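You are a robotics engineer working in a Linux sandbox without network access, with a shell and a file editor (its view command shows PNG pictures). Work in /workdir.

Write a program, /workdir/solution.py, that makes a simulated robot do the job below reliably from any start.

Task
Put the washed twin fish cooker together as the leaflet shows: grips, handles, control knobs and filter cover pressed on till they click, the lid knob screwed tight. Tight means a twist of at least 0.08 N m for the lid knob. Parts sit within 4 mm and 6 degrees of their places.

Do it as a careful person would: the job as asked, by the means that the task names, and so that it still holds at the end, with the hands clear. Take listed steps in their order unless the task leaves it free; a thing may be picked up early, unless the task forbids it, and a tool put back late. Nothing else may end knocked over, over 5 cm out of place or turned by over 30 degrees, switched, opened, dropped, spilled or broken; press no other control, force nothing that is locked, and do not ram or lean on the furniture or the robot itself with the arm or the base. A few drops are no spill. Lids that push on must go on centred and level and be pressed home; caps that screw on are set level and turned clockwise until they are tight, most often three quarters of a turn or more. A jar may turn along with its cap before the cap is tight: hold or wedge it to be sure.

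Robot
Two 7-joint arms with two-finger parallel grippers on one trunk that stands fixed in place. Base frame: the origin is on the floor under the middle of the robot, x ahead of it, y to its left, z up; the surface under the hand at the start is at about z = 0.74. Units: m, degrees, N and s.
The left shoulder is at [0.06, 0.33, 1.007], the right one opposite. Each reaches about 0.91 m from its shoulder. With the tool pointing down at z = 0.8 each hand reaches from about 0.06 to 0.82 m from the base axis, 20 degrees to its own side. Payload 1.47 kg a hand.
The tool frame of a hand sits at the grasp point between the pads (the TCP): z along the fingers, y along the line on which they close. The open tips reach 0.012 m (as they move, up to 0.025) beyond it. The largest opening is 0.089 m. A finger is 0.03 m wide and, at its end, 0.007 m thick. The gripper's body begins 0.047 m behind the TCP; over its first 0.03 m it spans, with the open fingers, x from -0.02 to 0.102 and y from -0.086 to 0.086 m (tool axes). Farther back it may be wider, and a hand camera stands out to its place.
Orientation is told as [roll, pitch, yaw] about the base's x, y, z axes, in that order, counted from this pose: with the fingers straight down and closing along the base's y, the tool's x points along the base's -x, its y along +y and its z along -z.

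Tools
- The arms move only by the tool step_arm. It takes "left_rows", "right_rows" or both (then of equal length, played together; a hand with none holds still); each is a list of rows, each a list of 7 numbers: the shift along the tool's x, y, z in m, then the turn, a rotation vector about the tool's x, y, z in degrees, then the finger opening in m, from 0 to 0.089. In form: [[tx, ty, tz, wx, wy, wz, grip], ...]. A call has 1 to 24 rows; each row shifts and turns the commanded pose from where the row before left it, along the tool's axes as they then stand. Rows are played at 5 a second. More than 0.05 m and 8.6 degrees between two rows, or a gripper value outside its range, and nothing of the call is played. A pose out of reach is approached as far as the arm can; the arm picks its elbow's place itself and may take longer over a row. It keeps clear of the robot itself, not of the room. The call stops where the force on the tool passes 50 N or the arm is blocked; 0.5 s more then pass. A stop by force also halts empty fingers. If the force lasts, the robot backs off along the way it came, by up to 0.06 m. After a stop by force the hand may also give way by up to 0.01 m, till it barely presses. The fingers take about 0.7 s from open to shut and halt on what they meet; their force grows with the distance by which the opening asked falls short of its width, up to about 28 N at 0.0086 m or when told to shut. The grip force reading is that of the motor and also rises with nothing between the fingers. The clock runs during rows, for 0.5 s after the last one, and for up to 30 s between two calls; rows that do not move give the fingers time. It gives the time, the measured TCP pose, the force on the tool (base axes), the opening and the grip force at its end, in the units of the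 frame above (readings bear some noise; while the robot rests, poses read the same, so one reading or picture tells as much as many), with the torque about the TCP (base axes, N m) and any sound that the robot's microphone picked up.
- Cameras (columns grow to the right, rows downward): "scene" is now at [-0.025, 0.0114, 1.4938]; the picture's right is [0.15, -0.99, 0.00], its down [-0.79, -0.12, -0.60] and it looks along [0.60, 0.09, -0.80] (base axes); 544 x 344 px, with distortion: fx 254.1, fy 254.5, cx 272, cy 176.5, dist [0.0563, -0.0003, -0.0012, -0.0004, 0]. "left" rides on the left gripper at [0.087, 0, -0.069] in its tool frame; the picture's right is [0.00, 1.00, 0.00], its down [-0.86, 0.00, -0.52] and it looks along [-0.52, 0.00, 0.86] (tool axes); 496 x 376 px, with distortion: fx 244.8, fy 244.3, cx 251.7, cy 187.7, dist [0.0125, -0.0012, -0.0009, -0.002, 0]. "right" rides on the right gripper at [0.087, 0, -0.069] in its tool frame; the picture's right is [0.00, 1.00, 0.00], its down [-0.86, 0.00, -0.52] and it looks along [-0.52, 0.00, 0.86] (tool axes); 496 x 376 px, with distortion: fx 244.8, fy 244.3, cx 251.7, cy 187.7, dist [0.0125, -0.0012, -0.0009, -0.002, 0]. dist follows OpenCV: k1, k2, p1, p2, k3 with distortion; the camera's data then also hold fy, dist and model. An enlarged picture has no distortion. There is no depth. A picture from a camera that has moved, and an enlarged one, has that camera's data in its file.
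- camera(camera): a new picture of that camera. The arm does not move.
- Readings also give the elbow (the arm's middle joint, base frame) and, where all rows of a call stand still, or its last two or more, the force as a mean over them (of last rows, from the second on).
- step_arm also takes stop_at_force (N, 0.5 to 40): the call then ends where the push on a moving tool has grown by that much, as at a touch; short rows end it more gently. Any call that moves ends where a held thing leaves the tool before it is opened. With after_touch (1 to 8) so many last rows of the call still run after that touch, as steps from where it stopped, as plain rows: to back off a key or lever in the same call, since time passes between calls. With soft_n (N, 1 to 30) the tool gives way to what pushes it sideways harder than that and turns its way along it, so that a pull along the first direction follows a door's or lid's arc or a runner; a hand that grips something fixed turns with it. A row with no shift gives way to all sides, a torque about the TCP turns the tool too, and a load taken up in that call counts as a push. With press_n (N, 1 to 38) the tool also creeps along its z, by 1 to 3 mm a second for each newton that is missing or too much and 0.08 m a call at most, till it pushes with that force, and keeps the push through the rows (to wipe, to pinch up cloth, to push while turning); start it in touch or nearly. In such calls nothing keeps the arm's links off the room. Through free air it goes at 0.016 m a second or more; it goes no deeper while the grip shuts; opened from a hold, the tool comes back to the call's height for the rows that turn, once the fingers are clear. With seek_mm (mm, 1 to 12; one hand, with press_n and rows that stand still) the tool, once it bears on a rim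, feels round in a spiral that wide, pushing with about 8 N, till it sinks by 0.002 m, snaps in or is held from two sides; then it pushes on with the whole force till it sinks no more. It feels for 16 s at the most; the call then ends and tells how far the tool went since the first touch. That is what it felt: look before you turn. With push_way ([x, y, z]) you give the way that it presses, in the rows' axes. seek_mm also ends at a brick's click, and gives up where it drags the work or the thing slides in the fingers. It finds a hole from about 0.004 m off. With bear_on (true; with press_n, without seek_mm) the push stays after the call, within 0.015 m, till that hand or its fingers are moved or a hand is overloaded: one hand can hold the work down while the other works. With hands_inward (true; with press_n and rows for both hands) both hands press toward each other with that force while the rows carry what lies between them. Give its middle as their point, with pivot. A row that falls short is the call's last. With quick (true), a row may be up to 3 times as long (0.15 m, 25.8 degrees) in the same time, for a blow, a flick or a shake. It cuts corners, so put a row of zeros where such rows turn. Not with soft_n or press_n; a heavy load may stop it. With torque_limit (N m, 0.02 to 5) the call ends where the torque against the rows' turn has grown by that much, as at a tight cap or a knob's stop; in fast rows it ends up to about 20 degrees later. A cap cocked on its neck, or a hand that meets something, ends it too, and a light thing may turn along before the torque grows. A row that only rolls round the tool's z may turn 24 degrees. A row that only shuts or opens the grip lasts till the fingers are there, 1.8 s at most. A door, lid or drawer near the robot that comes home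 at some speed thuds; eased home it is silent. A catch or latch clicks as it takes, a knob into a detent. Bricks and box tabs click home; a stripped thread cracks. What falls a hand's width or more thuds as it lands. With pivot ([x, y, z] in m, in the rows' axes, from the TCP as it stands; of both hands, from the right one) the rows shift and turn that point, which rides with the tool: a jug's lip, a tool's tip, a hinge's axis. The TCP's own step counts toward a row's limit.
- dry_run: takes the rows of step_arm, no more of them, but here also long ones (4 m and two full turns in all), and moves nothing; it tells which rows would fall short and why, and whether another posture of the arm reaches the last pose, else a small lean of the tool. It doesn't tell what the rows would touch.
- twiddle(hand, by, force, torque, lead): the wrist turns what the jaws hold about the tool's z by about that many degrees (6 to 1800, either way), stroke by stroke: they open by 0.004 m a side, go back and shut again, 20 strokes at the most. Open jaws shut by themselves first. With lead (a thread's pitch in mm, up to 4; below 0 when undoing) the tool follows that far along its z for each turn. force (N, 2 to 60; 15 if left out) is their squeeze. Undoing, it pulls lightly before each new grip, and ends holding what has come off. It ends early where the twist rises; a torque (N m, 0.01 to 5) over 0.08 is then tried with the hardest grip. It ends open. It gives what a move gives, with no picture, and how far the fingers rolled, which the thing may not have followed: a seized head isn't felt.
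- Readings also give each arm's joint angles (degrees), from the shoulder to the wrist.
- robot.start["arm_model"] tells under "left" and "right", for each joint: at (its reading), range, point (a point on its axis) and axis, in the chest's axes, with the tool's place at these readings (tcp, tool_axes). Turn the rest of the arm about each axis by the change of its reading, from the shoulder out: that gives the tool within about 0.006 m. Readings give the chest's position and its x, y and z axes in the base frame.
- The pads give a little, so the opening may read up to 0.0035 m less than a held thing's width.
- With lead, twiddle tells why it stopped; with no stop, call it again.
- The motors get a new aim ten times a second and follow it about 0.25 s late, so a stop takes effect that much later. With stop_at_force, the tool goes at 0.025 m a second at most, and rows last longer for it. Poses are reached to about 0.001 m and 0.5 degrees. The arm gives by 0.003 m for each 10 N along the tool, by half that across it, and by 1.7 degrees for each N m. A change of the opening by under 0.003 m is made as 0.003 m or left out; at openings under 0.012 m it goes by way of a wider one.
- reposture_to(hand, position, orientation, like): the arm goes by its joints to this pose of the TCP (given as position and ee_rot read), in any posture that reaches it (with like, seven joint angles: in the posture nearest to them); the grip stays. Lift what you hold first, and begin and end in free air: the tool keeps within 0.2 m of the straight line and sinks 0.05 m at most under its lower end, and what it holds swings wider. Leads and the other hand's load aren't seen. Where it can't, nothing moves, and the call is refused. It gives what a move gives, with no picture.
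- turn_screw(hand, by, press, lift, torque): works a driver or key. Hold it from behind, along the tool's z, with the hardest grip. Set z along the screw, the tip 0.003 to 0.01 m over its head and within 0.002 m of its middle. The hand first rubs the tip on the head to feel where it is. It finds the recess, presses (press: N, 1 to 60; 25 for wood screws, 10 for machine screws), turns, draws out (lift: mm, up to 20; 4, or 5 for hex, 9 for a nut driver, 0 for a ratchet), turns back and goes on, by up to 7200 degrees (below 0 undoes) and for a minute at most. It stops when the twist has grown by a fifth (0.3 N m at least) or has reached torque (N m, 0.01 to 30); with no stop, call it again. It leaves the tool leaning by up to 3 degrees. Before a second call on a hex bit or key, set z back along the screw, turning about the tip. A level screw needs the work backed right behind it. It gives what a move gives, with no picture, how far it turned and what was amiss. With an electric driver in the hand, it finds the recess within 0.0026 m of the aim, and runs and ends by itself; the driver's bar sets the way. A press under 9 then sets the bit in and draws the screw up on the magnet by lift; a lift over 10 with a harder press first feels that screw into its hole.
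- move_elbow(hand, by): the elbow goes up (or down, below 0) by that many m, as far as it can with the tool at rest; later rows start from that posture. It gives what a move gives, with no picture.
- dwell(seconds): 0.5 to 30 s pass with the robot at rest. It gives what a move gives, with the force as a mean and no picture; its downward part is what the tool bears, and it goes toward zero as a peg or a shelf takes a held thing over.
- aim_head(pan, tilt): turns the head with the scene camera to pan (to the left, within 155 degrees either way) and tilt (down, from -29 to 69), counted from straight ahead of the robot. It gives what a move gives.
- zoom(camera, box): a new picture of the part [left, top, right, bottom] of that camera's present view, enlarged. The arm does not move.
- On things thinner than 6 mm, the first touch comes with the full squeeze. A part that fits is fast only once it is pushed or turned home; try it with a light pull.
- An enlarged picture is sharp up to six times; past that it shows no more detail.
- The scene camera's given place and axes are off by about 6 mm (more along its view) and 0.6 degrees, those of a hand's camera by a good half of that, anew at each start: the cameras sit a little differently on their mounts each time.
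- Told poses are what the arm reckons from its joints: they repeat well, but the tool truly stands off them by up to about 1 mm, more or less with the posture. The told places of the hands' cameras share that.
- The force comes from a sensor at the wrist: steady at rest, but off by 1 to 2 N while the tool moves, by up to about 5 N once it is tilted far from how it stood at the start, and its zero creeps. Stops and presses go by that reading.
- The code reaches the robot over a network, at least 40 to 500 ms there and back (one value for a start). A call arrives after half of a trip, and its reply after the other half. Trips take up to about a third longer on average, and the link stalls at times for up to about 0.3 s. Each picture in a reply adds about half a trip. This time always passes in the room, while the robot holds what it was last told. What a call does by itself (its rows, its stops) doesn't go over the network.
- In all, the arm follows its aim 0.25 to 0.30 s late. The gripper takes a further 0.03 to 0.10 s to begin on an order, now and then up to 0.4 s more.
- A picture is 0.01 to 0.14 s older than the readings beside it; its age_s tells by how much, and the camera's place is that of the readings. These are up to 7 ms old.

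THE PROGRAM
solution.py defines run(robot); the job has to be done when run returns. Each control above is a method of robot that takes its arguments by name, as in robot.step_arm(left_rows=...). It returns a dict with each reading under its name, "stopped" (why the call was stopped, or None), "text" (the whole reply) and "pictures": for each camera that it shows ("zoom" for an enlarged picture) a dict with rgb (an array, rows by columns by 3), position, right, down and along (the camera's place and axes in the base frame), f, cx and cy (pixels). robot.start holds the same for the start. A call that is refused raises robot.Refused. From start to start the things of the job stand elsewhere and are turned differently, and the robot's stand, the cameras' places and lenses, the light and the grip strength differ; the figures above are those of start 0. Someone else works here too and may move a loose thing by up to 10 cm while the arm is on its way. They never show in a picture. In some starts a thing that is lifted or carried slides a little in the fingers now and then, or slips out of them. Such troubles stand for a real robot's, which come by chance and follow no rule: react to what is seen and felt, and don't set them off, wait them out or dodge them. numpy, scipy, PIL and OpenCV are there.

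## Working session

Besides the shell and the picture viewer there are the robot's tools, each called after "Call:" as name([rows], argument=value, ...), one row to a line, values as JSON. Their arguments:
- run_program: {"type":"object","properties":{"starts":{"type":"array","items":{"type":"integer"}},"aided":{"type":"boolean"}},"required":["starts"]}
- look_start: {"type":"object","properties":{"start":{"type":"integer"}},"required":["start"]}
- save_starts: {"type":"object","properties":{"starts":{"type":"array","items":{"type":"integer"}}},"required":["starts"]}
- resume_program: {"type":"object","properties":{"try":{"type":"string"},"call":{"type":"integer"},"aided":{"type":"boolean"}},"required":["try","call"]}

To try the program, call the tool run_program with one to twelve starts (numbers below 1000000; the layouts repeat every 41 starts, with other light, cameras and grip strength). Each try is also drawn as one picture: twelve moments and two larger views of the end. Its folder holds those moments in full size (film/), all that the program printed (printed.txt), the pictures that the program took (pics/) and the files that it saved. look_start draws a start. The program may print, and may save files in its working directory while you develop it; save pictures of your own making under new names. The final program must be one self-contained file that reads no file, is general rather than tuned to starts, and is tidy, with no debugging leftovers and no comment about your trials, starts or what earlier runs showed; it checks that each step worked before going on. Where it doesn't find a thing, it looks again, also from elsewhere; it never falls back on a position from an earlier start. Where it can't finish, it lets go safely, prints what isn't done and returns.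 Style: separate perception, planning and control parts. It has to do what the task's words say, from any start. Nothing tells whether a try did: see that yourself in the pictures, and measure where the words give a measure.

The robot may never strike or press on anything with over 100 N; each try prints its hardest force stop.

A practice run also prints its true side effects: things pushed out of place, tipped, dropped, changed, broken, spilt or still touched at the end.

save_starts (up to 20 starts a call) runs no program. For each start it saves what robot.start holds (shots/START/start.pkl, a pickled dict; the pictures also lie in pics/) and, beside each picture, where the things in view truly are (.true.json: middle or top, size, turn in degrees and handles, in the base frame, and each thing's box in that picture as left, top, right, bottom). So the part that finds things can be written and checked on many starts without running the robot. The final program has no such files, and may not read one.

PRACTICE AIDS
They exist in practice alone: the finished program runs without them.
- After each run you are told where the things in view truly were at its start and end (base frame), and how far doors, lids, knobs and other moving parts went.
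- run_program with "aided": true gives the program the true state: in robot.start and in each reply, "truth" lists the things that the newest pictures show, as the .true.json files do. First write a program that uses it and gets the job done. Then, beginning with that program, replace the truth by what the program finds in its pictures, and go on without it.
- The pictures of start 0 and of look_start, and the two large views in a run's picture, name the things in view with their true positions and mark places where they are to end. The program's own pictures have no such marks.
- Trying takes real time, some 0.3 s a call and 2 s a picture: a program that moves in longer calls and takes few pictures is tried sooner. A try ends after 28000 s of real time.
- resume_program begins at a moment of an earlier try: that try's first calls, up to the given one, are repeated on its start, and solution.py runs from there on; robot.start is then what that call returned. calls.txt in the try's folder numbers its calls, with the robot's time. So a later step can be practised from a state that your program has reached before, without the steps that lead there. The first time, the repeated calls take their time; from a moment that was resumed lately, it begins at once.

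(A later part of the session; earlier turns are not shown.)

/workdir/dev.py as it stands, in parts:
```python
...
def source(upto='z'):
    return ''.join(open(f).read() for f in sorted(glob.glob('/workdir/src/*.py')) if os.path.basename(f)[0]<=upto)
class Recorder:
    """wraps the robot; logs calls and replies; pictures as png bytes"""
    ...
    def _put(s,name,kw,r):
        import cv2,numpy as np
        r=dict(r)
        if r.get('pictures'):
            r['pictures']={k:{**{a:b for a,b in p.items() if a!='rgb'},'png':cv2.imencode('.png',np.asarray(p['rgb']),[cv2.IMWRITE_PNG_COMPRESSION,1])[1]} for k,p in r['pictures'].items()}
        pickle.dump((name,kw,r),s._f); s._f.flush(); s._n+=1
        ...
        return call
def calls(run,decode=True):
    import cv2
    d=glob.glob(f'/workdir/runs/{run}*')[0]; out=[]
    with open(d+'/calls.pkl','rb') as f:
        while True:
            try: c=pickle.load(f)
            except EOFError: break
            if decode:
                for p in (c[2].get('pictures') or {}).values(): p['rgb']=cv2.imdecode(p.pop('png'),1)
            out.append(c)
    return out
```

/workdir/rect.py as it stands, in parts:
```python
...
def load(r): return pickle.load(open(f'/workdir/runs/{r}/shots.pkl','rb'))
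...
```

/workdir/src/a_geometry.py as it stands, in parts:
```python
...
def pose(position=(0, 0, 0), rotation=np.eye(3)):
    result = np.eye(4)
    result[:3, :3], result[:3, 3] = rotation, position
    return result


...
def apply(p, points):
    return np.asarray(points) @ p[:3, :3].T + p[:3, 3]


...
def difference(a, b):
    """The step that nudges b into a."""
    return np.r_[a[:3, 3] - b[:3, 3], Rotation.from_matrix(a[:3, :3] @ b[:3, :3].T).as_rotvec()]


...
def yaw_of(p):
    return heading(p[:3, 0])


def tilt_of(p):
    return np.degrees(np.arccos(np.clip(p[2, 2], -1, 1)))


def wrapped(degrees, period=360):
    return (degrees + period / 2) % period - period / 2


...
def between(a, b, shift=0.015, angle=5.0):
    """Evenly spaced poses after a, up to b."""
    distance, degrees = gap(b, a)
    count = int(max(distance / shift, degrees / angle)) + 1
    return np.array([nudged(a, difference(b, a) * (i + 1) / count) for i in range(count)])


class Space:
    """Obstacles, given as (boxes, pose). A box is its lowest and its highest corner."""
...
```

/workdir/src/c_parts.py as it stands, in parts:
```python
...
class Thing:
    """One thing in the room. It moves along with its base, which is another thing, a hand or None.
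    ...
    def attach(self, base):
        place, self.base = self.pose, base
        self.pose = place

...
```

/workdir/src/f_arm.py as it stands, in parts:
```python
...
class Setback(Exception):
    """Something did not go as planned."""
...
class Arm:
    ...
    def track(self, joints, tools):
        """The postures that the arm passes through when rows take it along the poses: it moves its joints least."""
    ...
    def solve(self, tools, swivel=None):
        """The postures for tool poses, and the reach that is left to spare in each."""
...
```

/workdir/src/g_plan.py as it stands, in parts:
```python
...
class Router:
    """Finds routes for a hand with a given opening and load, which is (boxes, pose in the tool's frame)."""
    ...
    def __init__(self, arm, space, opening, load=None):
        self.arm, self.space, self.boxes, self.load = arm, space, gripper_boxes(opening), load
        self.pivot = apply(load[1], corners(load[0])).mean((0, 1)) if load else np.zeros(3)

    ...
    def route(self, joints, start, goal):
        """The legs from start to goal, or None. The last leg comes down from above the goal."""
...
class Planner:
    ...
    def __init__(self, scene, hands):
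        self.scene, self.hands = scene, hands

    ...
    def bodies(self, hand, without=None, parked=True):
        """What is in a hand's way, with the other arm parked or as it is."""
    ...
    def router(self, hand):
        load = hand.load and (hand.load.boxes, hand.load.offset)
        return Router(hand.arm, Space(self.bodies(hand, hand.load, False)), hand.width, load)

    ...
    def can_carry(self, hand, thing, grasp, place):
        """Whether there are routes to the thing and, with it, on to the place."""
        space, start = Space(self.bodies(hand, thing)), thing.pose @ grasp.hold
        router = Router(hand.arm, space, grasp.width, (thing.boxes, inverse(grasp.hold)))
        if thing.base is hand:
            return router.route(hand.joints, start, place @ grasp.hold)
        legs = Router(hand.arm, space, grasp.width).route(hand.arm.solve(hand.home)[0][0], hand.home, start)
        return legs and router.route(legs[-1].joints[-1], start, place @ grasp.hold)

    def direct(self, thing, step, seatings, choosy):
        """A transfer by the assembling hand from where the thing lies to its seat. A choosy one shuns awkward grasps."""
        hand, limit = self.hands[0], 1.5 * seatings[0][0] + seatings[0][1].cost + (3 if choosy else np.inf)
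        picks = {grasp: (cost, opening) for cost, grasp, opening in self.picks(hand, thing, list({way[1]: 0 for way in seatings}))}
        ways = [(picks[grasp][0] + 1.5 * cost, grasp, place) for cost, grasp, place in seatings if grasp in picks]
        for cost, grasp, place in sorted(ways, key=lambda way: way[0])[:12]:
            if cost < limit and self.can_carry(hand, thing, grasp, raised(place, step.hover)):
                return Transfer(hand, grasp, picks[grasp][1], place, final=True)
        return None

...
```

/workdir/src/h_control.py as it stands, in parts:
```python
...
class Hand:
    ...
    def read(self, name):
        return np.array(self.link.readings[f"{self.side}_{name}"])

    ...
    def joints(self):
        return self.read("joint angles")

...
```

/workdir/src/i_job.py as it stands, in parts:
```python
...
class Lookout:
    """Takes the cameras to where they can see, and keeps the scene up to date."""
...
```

```bash
cd /workdir && python3 - <<'EOF'
s=open('/workdir/src/g_plan.py').read()
old=s[s.index("        legs = Router(hand.arm, space, grasp.width).route("):s.index("    def direct(self")]
new='''        hover = start @ pose((0, 0, -self.HOVER))
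        legs = Router(hand.arm, Space(self.bodies(hand)), min(grasp.width + 0.022, WIDEST)).route(
            hand.arm.solve(hand.home)[0][0], hand.home, hover)
        return legs and router.route(hand.arm.track(legs[-1].joints[-1], between(hover, start))[-1], start, place @ grasp.hold)

'''
s=s.replace(old,new)
open('/workdir/src/g_plan.py','w').write(s)
EOF
cat > build.py <<'EOF'
"""python3 build.py [dev [key=value ...] | final]"""
import sys, dev
src=dev.source()
if len(sys.argv)>1 and sys.argv[1]=='dev':
    opts=dict(a.split('=') for a in sys.argv[2:])
    src+=f"\n\nOPTS={opts!r}\n"+open('/workdir/devhooks.py').read()
open('/workdir/solution.py','w').write(src)
compile(src,'solution.py','exec'); print(len(src.split('\n')),'lines')
EOF
cat > devhooks.py <<'EOF'
import sys,time,pickle,traceback; sys.path.insert(0,'/workdir')
import dev
KINDS={k.name:k for k in PARTS+[TABLE,WIDE_MAT,NARROW_MAT,LEAFLET,WALL,UNSEEN,STAND]}
TN={'housing':'fish cooker housing','pot':'enamel oil pot','heater':'heater unit','guard':'element guard','basket':'small fry basket','lid':'fish cooker lid','red knob':'red heat knob','white knob':'white timer knob','handle':'basket handle'}
class D: rec=None; crew=None; fitter=None; log=None; looks=None; truth=[]; t0=time.time()
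def T(*a):
    D.log.write(f"{D.rec._n-1:4d} {D.crew.link.readings.get('clock',0) if D.crew else 0:5.0f} "+' '.join(str(x) for x in a)+'\n'); D.log.flush()
def mmv(v,d=1): return '('+' '.join(f'{x/MM:.{d}f}' for x in v)+')'
def ps(p): return f"{mmv(p[:3,3],0)}y{yaw_of(p):.0f}t{tilt_of(p):.0f}"
def dv(a,b,frame=None):
    d=difference(a,b); R=np.eye(3) if frame is None else frame[:3,:3].T
    return mmv(R@d[:3])+'['+' '.join(f'{x:.1f}' for x in np.degrees(R@d[3:]))+']'
def terr(th):
    c=[t for t in D.truth if t['name']==TN.get(th.kind.name,th.kind.name)]
    if not c: return ''
    b=th.boxes; m=apply(th.pose,(b[:,0].min(0)+b[:,1].max(0))/2)
    t=min(c,key=lambda t:np.linalg.norm(m-t['centre']))
    return f"ERR{mmv(m-t['centre'],0)}y{wrapped(yaw_of(th.pose)-t['yaw'],max(th.kind.period,1)):.0f}t{tilt_of(th.pose):.0f}/{t['tilt']}"
def snap():
    c=D.crew; al=c.scene.parts+c.scene.fixtures
    return dict(things=[(t.kind.name,t.pose,al.index(t.base) if isinstance(t.base,Thing) else None,t.seat) for t in al],n=len(c.scene.parts),
        mounts=[h.camera.mount for h in (c.left,c.right)],told=[h.camera.told for h in (c.left,c.right)],open=[h.opening for h in (c.left,c.right)],mounted=[al.index(t) for t in D.fitter.mounted] if D.fitter else [])
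def keep(tag,views): pickle.dump((tag,D.rec._n-1,[(getattr(v,'n',0),getattr(v,'side','scene'),getattr(v,'width',0)) for v in views],snap()),D.looks); D.looks.flush()
def hook(cls,name):
    def deco(f):
        old=getattr(cls,name); setattr(cls,name,lambda self,*a,**k:f(old,self,*a,**k))
    return deco
@hook(Link,'picture')
def _(old,self,*a):
    p=old(self,*a); t=D.rec.last.get('truth') or []; D.truth=t.get('things',[]) if isinstance(t,dict) else t; return p
@hook(Link,'call')
def _(old,self,tool,**k):
    r=old(self,tool,**k)
    ex=[l[:150] for l in r['text'].split('\n') if not l.startswith(('left_','right_','chest','head','clock','stops so','left joints','right joints'))]
    h=D.crew.right if 'right_rows' in k or k.get('hand')=='right' else D.crew.left
    o={a:b for a,b in k.items() if a in('press_n','seek_mm','by')}
    if ex or o: T('   >',tool,o or '',mmv(h.pose[:3,3]),'F',h.read('wrist_force').tolist(),'w',round(h.width/MM,1),ex)
    return r
@hook(Hand,'look')
def _(old,self,*a):
    v=old(self,*a); v.n=D.rec._n-1; v.side=self.side; v.width=self.width; return v
@hook(Scene,'measure')
def _(old,self,thing,views,*a):
    b=thing.pose; s=old(self,thing,views,*a); T('  measure',thing.kind.name,f'{s:.2f}',ps(thing.pose),dv(thing.pose,b),terr(thing)); keep('measure '+thing.kind.name,views); return s
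@hook(Scene,'sight')
def _(old,self,kind,*a,**k):
    t=time.time(); r=old(self,kind,*a,**k); T('  sight',kind.name,f'{r[1]:.2f}',r[0] and ps(r[0].pose),f'{time.time()-t:.1f}s'); return r
@hook(Scene,'gauge')
def _(old,self,views,base,part=None,*a):
    al=list(dict.fromkeys([base.root,base,part])); b=[t.pose for t in al]; s=old(self,views,base,part,*a)
    T('  gauge',*[f"{t.kind.name[:7]} {s[t]:.2f} {dv(t.pose,p,part.base.pose if isinstance(t.base,Hand) else None)}{terr(t)};" for t,p in zip(al,b)],'seat',dv(part.pose,base.pose@part.seat,base.pose)); keep('gauge '+part.kind.name,views); return s
@hook(Planner,'transfer')
def _(old,self,thing,*a):
    t=time.time(); p=old(self,thing,*a); u=thing.pose@p.grasp.hold
    T(' plan',p.hand.side,'FINAL' if p.final else 'pass' if p.taken_by else 'stage','hold',ps(p.grasp.hold),'tilt',round(180-tilt_of(u)),f'open {p.opening/MM:.0f}/{p.grasp.width/MM:.0f}','to',ps(p.place),f'{time.time()-t:.1f}s'); return p
@hook(Fitter,'is_in')
def _(old,self,plan,thing,step,base):
    r=old(self,plan,thing,step,base); T('  landed',r,dv(thing.pose,base.pose@thing.seat,base.pose)); return r
@hook(Fitter,'check_load')
def _(old,self,plan,thing,view):
    b=thing.pose; r=old(self,plan,thing,view); T('  load',f'{r:.2f}',dv(thing.pose,b,plan.hand.pose),terr(thing)); keep('load '+thing.kind.name,[view]); return r
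@hook(Hand,'hold')
def _(old,self,thing):
    old(self,thing)
    if thing: T('  gripped',f'{self.width/MM:.1f}',self.read('finger_force'),self.read('wrist_force').tolist())
@hook(Lookout,'calibrate')
def _(old,self,views):
    old(self,views)
    for h in self.crew.planner.hands: T(' mount',h.side,dv(h.camera.mount,h.camera.told))
@hook(Fitter,'mount')
def _(old,self,step):
    k=len(self.mounted); D.fitter=self
    if k>=int(OPTS.get('upto',99)): raise Setback('dev stop')
    T('STEP',k,step.part.name,f'real {time.time()-D.t0:.0f}s'); pickle.dump(snap(),open(f'state_{k}.pkl','wb')); old(self,step)
def _init(self,*a):
    Exception.__init__(self,*a); T('SETBACK',str(a[0])[:200]); D.setbacks.append(f'{len(D.fitter.mounted) if D.fitter else -1}:{str(a[0])[:50]}')
Setback.__init__=_init
@hook(Crew,'__init__')
def _(old,self,robot):
    if 'resume' in OPTS:
        now=robot.start; robot.start=dev.calls(OPTS.get('origin',OPTS['resume']))[0][2]
    old(self,robot); D.crew=self
    if 'resume' in OPTS:
        s=pickle.load(open(dev.folder(OPTS['resume'])+f"/state_{OPTS['step']}.pkl",'rb')); D.state=s
        self.link.readings=now if 'left_position' in now else robot.dwell(seconds=0.5)
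        al=[Thing(KINDS[n],p) for n,p,b,st in s['things']]
        for t,(n,p,b,st) in zip(al,s['things']): t.seat=st; t.attach(None if b is None else al[b])
        self.scene.parts,self.scene.fixtures=al[:s['n']],al[s['n']:]; D.mounted=[al[i] for i in s['mounted']]
        for h,m,o in zip((self.left,self.right),s['mounts'],s['open']): h.camera.mount=m; h.opening=o
if 'resume' in OPTS:
    Lookout.survey=lambda self:None
    @hook(Fitter,'__init__')
    def _(old,self,*a): old(self,*a); self.mounted=D.mounted
    @hook(Fitter,'mount')
    def _(old,self,step):
        if [s is step for s in STEPS].index(True)>=int(OPTS['step']): old(self,step)
_run=run
def run(robot):
    D.rec=dev.Recorder(robot); D.log=open('trace.txt','w'); D.looks=open('looks.pkl','wb'); D.setbacks=[]; D.t0=time.time(); D.crew=D.fitter=None
    try: _run(D.rec)
    except Exception: T(traceback.format_exc()); print(traceback.format_exc()[-500:])
    T('END',f'real {time.time()-D.t0:.0f}s'); print(f'real {time.time()-D.t0:.0f}s',D.setbacks[:8])
    pickle.dump(snap(),open('state_end.pkl','wb'))
EOF
python3 - <<'EOF'
s=open('/workdir/dev.py').read()
s=s.replace("        r=dict(r)\n","        s.last=r; r=dict(r)\n")
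s=s.replace("def calls(run,decode=True):\n    import cv2\n    d=glob.glob(f'/workdir/runs/{run}*')[0]; out=[]","def folder(run): return sorted(glob.glob(f'/workdir/runs/{run}')+glob.glob(f'/workdir/runs/{run}_*'))[0]\ndef calls(run,decode=True):\n    import cv2\n    d=folder(run); out=[]")
open('/workdir/dev.py','w').write(s)
EOF
python3 build.py dev upto=3
```

```text
2313 lines
```

Call:
run_program(starts=[0], aided=true)

```text
start 0: the program ran to its end; ended at 292 s after 196 calls; force stops 0; side effects: none; picture: runs/022_start0/film.png
truly, at the start (base frame, m): fish cooker housing middle [0.631, 0.26, 0.802], turned -82.0 degrees; enamel oil pot middle [0.592, 0.857, 0.798], turned -174.0 degrees; heater unit middle [0.524, 0.561, 0.817], turned -92.0 degrees; element guard middle [0.53, -0.365, 0.778], turned 173.0 degrees; small fry basket middle [0.358, 0.142, 0.787], turned 98.0 degrees; small fry basket middle [0.339, -0.268, 0.795], turned 0.0 degrees; drip cup middle [0.344, 0.645, 0.768], turned -45.0 degrees; fish cooker lid middle [0.536, -0.055, 0.763], turned 0.0 degrees; grease filter middle [0.74, -0.13, 0.752], turned 0.0 degrees; charcoal filter middle [0.74, -0.2, 0.752], turned 0.0 degrees; red heat knob middle [0.284, 0.913, 0.755], turned -131.0 degrees; white timer knob middle [0.327, 0.796, 0.756], turned 178.0 degrees; basket handle middle [0.713, -0.013, 0.757], turned 0.0 degrees; side grip middle [0.332, 0.593, 0.76], turned -92.0 degrees; basket handle middle [0.767, -0.013, 0.757], turned 0.0 degrees; side grip middle [0.342, 0.493, 0.76], turned -36.0 degrees
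truly, at the end (base frame, m): fish cooker housing middle [0.629, 0.268, 0.802], turned -80.0 degrees; enamel oil pot middle [0.592, 0.857, 0.798], turned -174.0 degrees; heater unit middle [0.524, 0.561, 0.817], turned -92.0 degrees; element guard middle [0.53, -0.365, 0.778], turned 173.0 degrees; small fry basket middle [0.358, 0.142, 0.787], turned 98.0 degrees; small fry basket middle [0.339, -0.268, 0.795], turned 0.0 degrees; drip cup middle [0.693, 0.142, 0.824], turned -80.0 degrees; fish cooker lid middle [0.536, -0.055, 0.763], turned 0.0 degrees; grease filter middle [0.74, -0.13, 0.752], turned 0.0 degrees; charcoal filter middle [0.74, -0.2, 0.752], turned 0.0 degrees; white timer knob middle [0.327, 0.796, 0.756], turned 178.0 degrees; basket handle middle [0.713, -0.013, 0.757], turned 0.0 degrees; side grip middle [0.606, 0.127, 0.842], turned 101.0 degrees; basket handle middle [0.767, -0.013, 0.757], turned 0.0 degrees; side grip middle [0.558, 0.403, 0.842], turned -80.0 degrees; filter cover middle [0.74, -0.278, 0.754], turned 0.0 degrees
Stopped: dev stop. Not mounted: pot, heater, red knob, white knob, guard, basket, basket, handle, handle, lid, grease filter, charcoal filter, lid knob, filter cover
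real 331s ['3:dev stop']
```

```bash
cd /workdir && cut -c1-210 runs/022_start0/trace.txt
```

```text
   0     0   sight table 0.36 (644 260 710)y0t0 0.1s
  31    39   sight housing 0.44 (602 261 740)y-82t1 3.4s
  31    39   sight pot 0.65 (590 857 751)y6t0 0.4s
  31    39   sight heater 0.67 (524 560 751)y-92t1 2.2s
  31    39   sight lid 0.80 (533 -54 750)y0t0 1.5s
  31    39   sight guard 0.41 (528 -363 745)y174t2 0.5s
  31    39   sight basket 0.61 (336 -248 751)y0t0 1.0s
  31    39   sight basket 0.55 (338 139 746)y98t0 1.0s
  31    39   sight handle 0.84 (763 -12 753)y0t1 0.6s
  31    39   sight handle 0.82 (710 -12 753)y0t1 0.5s
  31    39   sight filter cover 0.88 (736 -275 747)y0t1 0.3s
  31    39   sight side grip 0.76 (330 593 752)y87t2 0.2s
  31    39   sight side grip 0.75 (341 492 754)y145t1 0.2s
  31    39   sight drip cup 0.59 (342 648 750)y134t6 0.2s
  31    39   sight charcoal filter 0.76 (735 -198 751)y0t2 0.2s
  31    39   sight grease filter 0.74 (736 -128 751)y0t13 0.2s
  31    39   sight red knob 0.54 (280 914 747)y-167t21 0.2s
  31    39   sight white knob 0.55 (323 796 750)y-177t10 0.2s
  31    39   sight lid knob 0.83 (685 -343 747)y-0t2 0.6s
  32    39   sight wide mat 0.72 (464 687 741)y-2t0 0.2s
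  32    39   sight wide mat 0.66 (471 -163 740)y0t0 0.1s
  32    39   sight narrow mat 0.76 (736 -167 740)y0t0 0.1s
  32    39   sight leaflet 0.64 (890 -127 869)y-89t60 0.6s
  47    81   measure housing 0.55 (605 261 740)y-82t0 (0.8 0.6 0.2)[0.1 0.0 -0.1] ERR(1 -1 1)y0t0/0
  47    81   measure pot 0.63 (591 858 749)y6t0 (0.3 -0.0 -2.8)[0.0 -0.3 -0.0] ERR(-1 1 1)y0t0/0
  47    81   measure heater 0.51 (525 561 748)y-92t0 (-0.4 -0.7 -3.3)[0.1 0.8 -0.2] ERR(1 -0 0)y-0t0/0
  47    81   measure lid 0.79 (536 -55 749)y-0t0 (0.7 0.3 -2.2)[0.1 -0.2 -0.0] ERR(0 0 0)y-0t0/0
  47    81   measure guard 0.43 (529 -365 748)y173t0 (-0.7 -0.0 -0.3)[-1.0 -1.0 -0.3] ERR(-1 -0 -1)y0t0/0
  47    81   measure basket 0.51 (338 -249 748)y0t0 (-0.6 0.1 -4.4)[-0.7 -0.1 0.0] ERR(-1 1 -0)y0t0/0
  47    81   measure basket 0.59 (339 140 745)y98t0 (0.6 0.4 0.4)[0.4 -0.0 0.1] ERR(-1 -0 5)y-0t0/0
  47    81   measure handle 0.87 (768 -14 748)y0t0 (0.8 -0.0 -2.0)[0.6 0.2 0.3] ERR(1 -0 0)y0t0/0
  47    81   measure handle 0.81 (714 -14 748)y0t0 (0.8 0.2 -2.1)[0.8 -1.7 0.1] ERR(1 -0 0)y0t0/0
  47    81   measure filter cover 0.88 (740 -279 748)y-0t0 (0.3 -0.1 -1.0)[-0.3 -0.2 0.0] 
  47    81   measure side grip 0.74 (331 594 752)y87t2 (0.7 -0.3 1.3)[-0.2 -0.1 -0.1] ERR(-1 1 4)y-1t2/0
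  47    81   measure side grip 0.75 (342 493 753)y145t1 (0.7 0.0 2.0)[0.2 0.1 0.1] ERR(-0 0 5)y1t1/0
  47    81   measure drip cup 0.37 (342 647 748)y134t0 (-0.1 -2.0 0.0)[-5.9 1.4 -0.5] ERR(-2 2 -0)y-1t0/0
  47    81   measure charcoal filter 0.78 (740 -201 748)y-0t0 (0.4 0.2 -1.6)[0.2 -0.8 0.1] ERR(-0 -1 1)y-0t0/0
  47    81   measure grease filter 0.65 (740 -131 753)y-0t12 (0.1 0.2 -0.4)[-0.2 0.4 0.0] ERR(-0 -0 5)y-0t12/0
  47    81   measure red knob 0.53 (280 917 747)y-16t26 (0.2 -0.2 0.7)[39.9 -44.6 138.1] ERR(-1 1 -0)y115t26/31
  47    81   measure white knob 0.62 (325 796 748)y177t0 (3.4 -1.6 -0.5)[-5.8 -14.4 -8.6] ERR(-2 0 1)y-1t0/0
  47    81   measure lid knob 0.78 (689 -347 748)y-0t0 (0.6 -0.5 -0.9)[-1.4 -1.6 -0.2] 
  47    81  mount left (1.4 -0.2 1.0)[-0.0 -0.1 0.1]
  47    81  mount right (4.0 3.2 -0.8)[-0.2 0.0 0.3]
  47    81 STEP 0 drip cup real 83s
  47    81  plan left FINAL hold (0 0 45)y180t180 tilt 0 open 56/43 to (694 131 804)y-82t0 0.5s
  51    89   measure drip cup 0.53 (344 644 752)y135t0 (1.9 -3.0 4.1)[-0.1 0.4 1.2] ERR(-0 -1 4)y0t0/0
  51    89   sight drip cup 0.84 (345 644 754)y135t0 0.1s
  51    89   measure drip cup 0.53 (344 644 754)y135t0 (-0.4 -0.2 0.2)[-0.0 -0.0 0.0] ERR(0 -1 6)y0t0/0
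  51    89  plan left FINAL hold (1 0 45)y180t175 tilt 5 open 65/43 to (694 131 804)y98t0 0.3s
  53    89   measure drip cup 0.54 (344 644 754)y135t0 (-0.2 -0.1 -0.0)[-0.0 0.0 0.0] ERR(0 -1 6)y0t0/0
  53    89   sight drip cup 0.84 (345 644 754)y135t0 0.1s
  53    89   measure drip cup 0.54 (344 644 754)y135t0 (-0.5 -0.3 0.1)[0.0 -0.1 0.0] ERR(0 -1 5)y0t0/0
  56    95   measure drip cup 0.87 (344 645 753)y135t1 (0.4 0.5 -1.5)[0.5 0.0 -0.1] ERR(1 -0 4)y0t1/0
  62   105   gripped 42.8 28.0 [0.0, -0.2, 0.2]
  66   116   gauge housing 0.48 (-2.0 1.4 0.0)[-0.0 -0.0 -0.2]ERR(-1 0 1)y0t0/0; drip cu 0.79 (-0.9 -0.4 2.4)[0.6 1.1 -0.0]ERR(1 0 1)y0t2/1; seat (1.3 2.5 98.7)[0.5 -1.5 0.2]
  71   124   gauge housing 0.37 (0.7 0.1 0.1)[-0.0 -0.0 -0.3]ERR(-0 0 1)y-0t0/0; drip cu 0.68 (0.9 0.0 -1.3)[-0.1 -0.4 0.2]ERR(1 -0 3)y-0t0/1; seat (0.6 -0.1 26.6)[-0.1 0.4 0.1]
  73   125   gauge housing 0.36 (0.2 0.0 0.1)[-0.0 -0.0 -0.1]ERR(-0 0 1)y-0t0/0; drip cu 0.63 (0.7 0.3 -2.0)[-0.2 -0.8 0.2]ERR(1 -2 5)y-0t1/1; seat (0.7 -0.3 27.7)[-0.3 0.8 -0.1]
  77   129   gauge housing 0.35 (-0.2 -0.4 0.1)[-0.0 -0.0 0.2]ERR(-0 0 1)y-0t0/0; drip cu 0.65 (1.5 0.2 -2.2)[0.2 -0.9 0.1]ERR(1 -3 7)y-1t1/1; seat (1.1 -0.3 28.4)[0.4 0.8 0.0]
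  81   134    > step_arm  (692.4 136.7 869.9) F [0.3, -0.6, 0.5] w 42.8 ["stopped in row 4 (left hand): the force on the tool changed by as much as was asked; the commanded pose now lies on the row's line, as f
  81   134   landed False (-0.4 0.9 23.6)[0.3 -0.2 0.0]
  85   137   gauge housing 0.38 (0.2 -0.1 0.1)[-0.0 -0.0 -0.2]ERR(-0 0 1)y-0t0/0; drip cu 0.61 (-1.6 -0.2 4.0)[0.4 2.2 -0.3]ERR(-0 -1 3)y-0t3/2; seat (-1.7 1.9 29.9)[0.6 -2.4 0.1]
  89   141   gauge housing 0.41 (-0.2 0.0 0.1)[-0.0 -0.0 0.2]ERR(-1 0 1)y-0t0/0; drip cu 0.66 (0.5 0.0 -2.6)[0.1 -1.5 0.1]ERR(-0 -2 6)y-0t1/1; seat (0.8 -0.1 28.3)[0.2 1.3 -0.3]
  91   143   gauge housing 0.36 (-0.2 -0.0 0.1)[-0.0 -0.0 0.2]ERR(-1 0 1)y0t0/0; drip cu 0.65 (1.5 0.3 -2.2)[-0.1 -1.0 0.3]ERR(0 -3 8)y-1t1/2; seat (1.2 -0.2 28.1)[-0.1 1.2 -0.2]
  93   146    > step_arm  (692.8 136.5 870.1) F [0.1, -0.6, 0.4] w 42.8 ["stopped in row 5 (left hand): the force on the tool changed by as much as was asked; the commanded pose now lies on the row's line, as f
  93   146   landed False (0.3 0.5 24.1)[-0.1 0.2 -0.2]
  94   151    > step_arm {'press_n': 8, 'seek_mm': 5} (692.1 133.3 853.9) F [0.1, 0.2, 0.2] w 42.8 ['the left tool went since the first touch: [-0.0012, -0.0033, -0.016]', 'stopped in row 4 (left hand): it sank
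  94   151   landed True (3.4 -0.1 7.9)[0.8 0.1 -0.7]
  95   151   gauge housing 0.42 (-2.4 -1.2 0.1)[-0.0 -0.0 1.0]ERR(-2 -0 2)y1t0/0; drip cu 0.64 (-0.1 0.1 2.5)[0.2 1.7 -0.2]ERR(-0 -3 5)y-0t2/2; seat (4.0 -0.2 5.2)[0.9 -1.6 -1.5]
  99   156   gauge housing 0.48 (-0.1 2.1 0.1)[-0.0 -0.0 0.3]ERR(-2 -0 2)y0t0/0; drip cu 0.71 (-0.9 -0.6 0.8)[-0.1 0.8 -0.0]ERR(1 -2 5)y-0t3/3; seat (2.2 -0.9 4.9)[0.6 -2.6 -0.4]
 102   158   gauge housing 0.49 (-0.7 1.0 0.1)[-0.0 -0.0 0.5]ERR(-2 -1 2)y1t0/0; drip cu 0.52 (0.1 0.1 0.1)[0.1 0.1 -0.2]ERR(-0 -2 4)y-0t3/3; seat (2.0 -0.9 4.8)[0.6 -2.8 -0.4]
 110   167   gauge housing 0.43 (0.1 4.0 0.0)[0.0 0.0 0.3]ERR(-2 -1 2)y0t0/0; drip cu 0.66 (-0.2 4.4 0.9)[-0.6 0.4 -0.2]ERR(-0 0 2)y-0t1/0; seat (-0.1 -1.1 0.9)[-0.5 -0.5 -0.6]
 110   167 STEP 1 side grip real 183s
 110   167  plan left FINAL hold (0 0 18)y-0t180 tilt 1 open 89/84 to (555 403 831)y100t0 0.5s
 114   174   measure side grip 0.74 (343 494 748)y144t0 (1.7 0.6 -5.0)[-1.0 -0.5 -0.2] ERR(1 1 -0)y0t0/0
 114   174   sight side grip 0.90 (345 493 751)y144t8 0.1s
 114   174   measure side grip 0.80 (345 493 751)y145t8 (0.1 -0.2 0.1)[-0.2 -0.4 0.1] ERR(2 1 3)y1t8/0
 114   174  plan left FINAL hold (0 0 18)y-0t180 tilt 8 open 89/84 to (555 403 831)y100t0 0.3s
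 116   174   measure side grip 0.80 (345 493 751)y144t8 (-0.1 -0.0 0.1)[-0.1 0.1 -0.1] ERR(2 1 3)y0t8/0
 116   174   sight side grip 0.90 (345 493 751)y144t8 0.1s
 119   181   measure side grip 0.88 (342 495 752)y144t7 (-2.9 2.4 0.7)[0.6 0.8 -0.1] ERR(-1 3 4)y0t7/0
 125   190   gripped 84.0 27.8 [0.0, -0.1, 0.1]
 128   196   gauge housing 0.46 (2.8 -2.5 -0.0)[0.0 0.0 -0.5]ERR(1 -3 2)y-0t0/0; side gr 0.81 (-0.7 0.2 0.9)[-0.3 -0.2 -0.2]ERR(0 2 3)y0t1/7; seat (-1.3 -3.1 50.9)[0.1 -0.3 0.4]
 133   202   gauge housing 0.60 (1.9 0.0 0.1)[0.0 -0.0 0.2]ERR(3 -3 2)y0t0/0; side gr 0.69 (0.0 0.2 0.7)[-0.1 -0.2 -0.1]ERR(-0 2 3)y-0t0/8; seat (-0.6 -1.0 22.4)[0.3 0.0 -0.2]
 136   205   gauge housing 0.62 (-0.1 -0.1 0.0)[-0.0 -0.0 -0.1]ERR(3 -3 2)y-0t0/0; side gr 0.66 (-0.2 0.0 -0.3)[0.0 0.0 0.0]ERR(0 2 3)y-0t0/8; seat (0.1 0.3 23.2)[0.2 0.1 -0.2]
 137   207    > step_arm  (560.5 401.0 864.7) F [-0.2, 0.0, 0.9] w 84.0 ["stopped in row 7 (left hand): the force on the tool changed by as much as was asked; the commanded pose now lies on the row's line, as f
 137   207   landed False (0.5 0.5 14.3)[0.2 0.1 -0.2]
 141   210   gauge housing 0.58 (0.4 0.6 0.1)[0.0 -0.0 0.2]ERR(3 -3 2)y0t0/0; side gr 0.62 (-0.0 -0.0 0.1)[0.0 0.2 0.0]ERR(1 2 3)y-0t0/8; seat (1.8 1.3 24.1)[0.2 0.3 -0.4]
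 144   213   gauge housing 0.65 (-0.7 0.1 0.1)[0.0 -0.0 -0.2]ERR(2 -3 2)y-0t0/0; side gr 0.62 (0.0 0.2 0.5)[-0.1 -0.3 -0.1]ERR(0 2 2)y0t1/7; seat (0.5 0.7 22.1)[0.3 -0.5 0.4]
 148   217   gauge housing 0.64 (0.3 -0.0 0.1)[0.0 -0.0 0.1]ERR(3 -3 2)y0t0/0; side gr 0.62 (0.1 -0.0 -0.2)[0.0 0.1 0.1]ERR(1 2 3)y-0t0/8; seat (0.4 0.9 22.8)[-0.3 0.1 -0.3]
 152   222    > step_arm  (558.6 401.4 864.9) F [-0.2, 0.0, 0.8] w 84.0 ["stopped in row 7 (left hand): the force on the tool changed by as much as was asked; the commanded pose now lies on the row's line, as f
 152   222   landed False (0.1 -1.0 13.9)[-0.3 0.1 0.2]
 153   228    > step_arm {'press_n': 8, 'seek_mm': 5} (558.0 404.7 854.2) F [-0.7, -0.3, 2.6] w 84.0 ['the left tool went since the first touch: [-0.0015, 0.0032, -0.0105]', 'stopped in row 4 (left hand): it sa
 153   228   landed True (-2.9 -1.0 3.2)[-0.1 -1.0 0.0]
 154   230    > step_arm {'press_n': 24} (558.0 404.9 851.0) F [-5.2, -0.3, 19.8] w 84.0 ['heard: snap']
 159   235   gauge housing 0.80 (1.8 0.1 0.0)[0.0 0.0 -0.1]ERR(5 -3 2)y0t0/0; side gr 0.78 (-1.0 2.9 1.0)[-0.0 0.0 0.2]ERR(1 1 2)y0t0/0; seat (-3.2 -2.5 1.0)[-0.0 -0.0 0.3]
 159   235 STEP 2 side grip real 271s
 159   235  plan left FINAL hold (0 0 18)y-0t180 tilt 2 open 89/84 to (611 126 832)y-80t0 0.3s
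 163   240   measure side grip 0.65 (333 594 753)y86t2 (2.0 0.2 0.2)[-0.2 -1.0 -1.2] ERR(1 1 4)y-2t2/0
 163   240   sight side grip 0.90 (333 592 752)y88t7 0.1s
 163   240   measure side grip 0.61 (333 593 748)y88t0 (0.1 1.3 -3.5)[7.4 -0.3 -0.1] ERR(1 0 -0)y-0t0/0
 165   243   measure side grip 0.62 (333 593 748)y88t0 (0.1 0.0 -0.1)[-0.0 0.0 0.1] ERR(1 0 -0)y-0t0/0
 172   253   gripped 84.0 27.5 [-0.1, 0.1, 0.6]
 176   264   gauge housing 0.45 (-6.4 0.7 0.0)[-0.0 -0.0 0.8]ERR(-2 -1 2)y1t0/0; side gr 0.75 (1.1 -0.1 -4.2)[-0.1 -0.5 -0.0]ERR(0 -1 4)y0t0/1; seat (3.2 3.8 56.7)[-0.1 0.2 -0.6]
 181   270   gauge housing 0.58 (-0.5 -0.3 0.1)[-0.0 -0.0 0.0]ERR(-2 -2 2)y1t0/0; side gr 0.35 (0.6 -0.0 -0.1)[-0.1 -0.3 -0.1]ERR(0 -1 4)y0t0/1; seat (0.5 0.7 23.2)[-0.3 0.5 0.5]
 183   272   gauge housing 0.58 (0.1 -0.1 0.1)[-0.0 -0.0 -0.1]ERR(-2 -2 2)y1t0/0; side gr 0.36 (0.5 0.0 -0.2)[-0.2 -0.3 -0.0]ERR(-0 -2 4)y-0t0/1; seat (0.3 -0.0 23.1)[0.0 0.3 0.1]
 184   275    > step_arm  (606.2 127.2 849.7) F [-0.3, -0.4, 1.1] w 84.0 ["stopped in row 11 (left hand): the force on the tool changed by as much as was asked; the commanded pose now lies on the row's line, as
 184   275   landed True (0.9 0.2 3.6)[0.0 0.3 0.1]
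 185   277    > step_arm {'press_n': 24} (606.3 126.8 848.2) F [-4.9, 1.6, 21.0] w 84.0 ['heard: snap']
 190   282   gauge housing 0.53 (0.1 0.4 0.1)[-0.0 -0.0 -0.2]ERR(-2 -1 3)y1t0/0; side gr 0.90 (0.3 0.6 0.5)[-0.0 0.1 -0.1]ERR(-0 -0 2)y-0t0/0; seat (0.0 0.8 0.3)[-0.1 0.0 0.2]
 190   282 SETBACK dev stop
 196   292 END real 331s
```

```bash
cd /workdir && ls && wc -l src/*
```

```text
__pycache__
ba.py
build.py
dev.py
devhooks.py
devlib.py
devshapes.py
dimfit.py
lab.py
lg.sh
montage.py
old
ortho.py
pics
rect.py
runs
shots
shw.py
solution.py
src
start0
tmp
   154 src/a_geometry.py
   104 src/b_shape.py
   376 src/c_parts.py
   253 src/d_vision.py
   219 src/e_search.py
   156 src/f_arm.py
   375 src/g_plan.py
   158 src/h_control.py
   411 src/i_job.py
  2206 total
```

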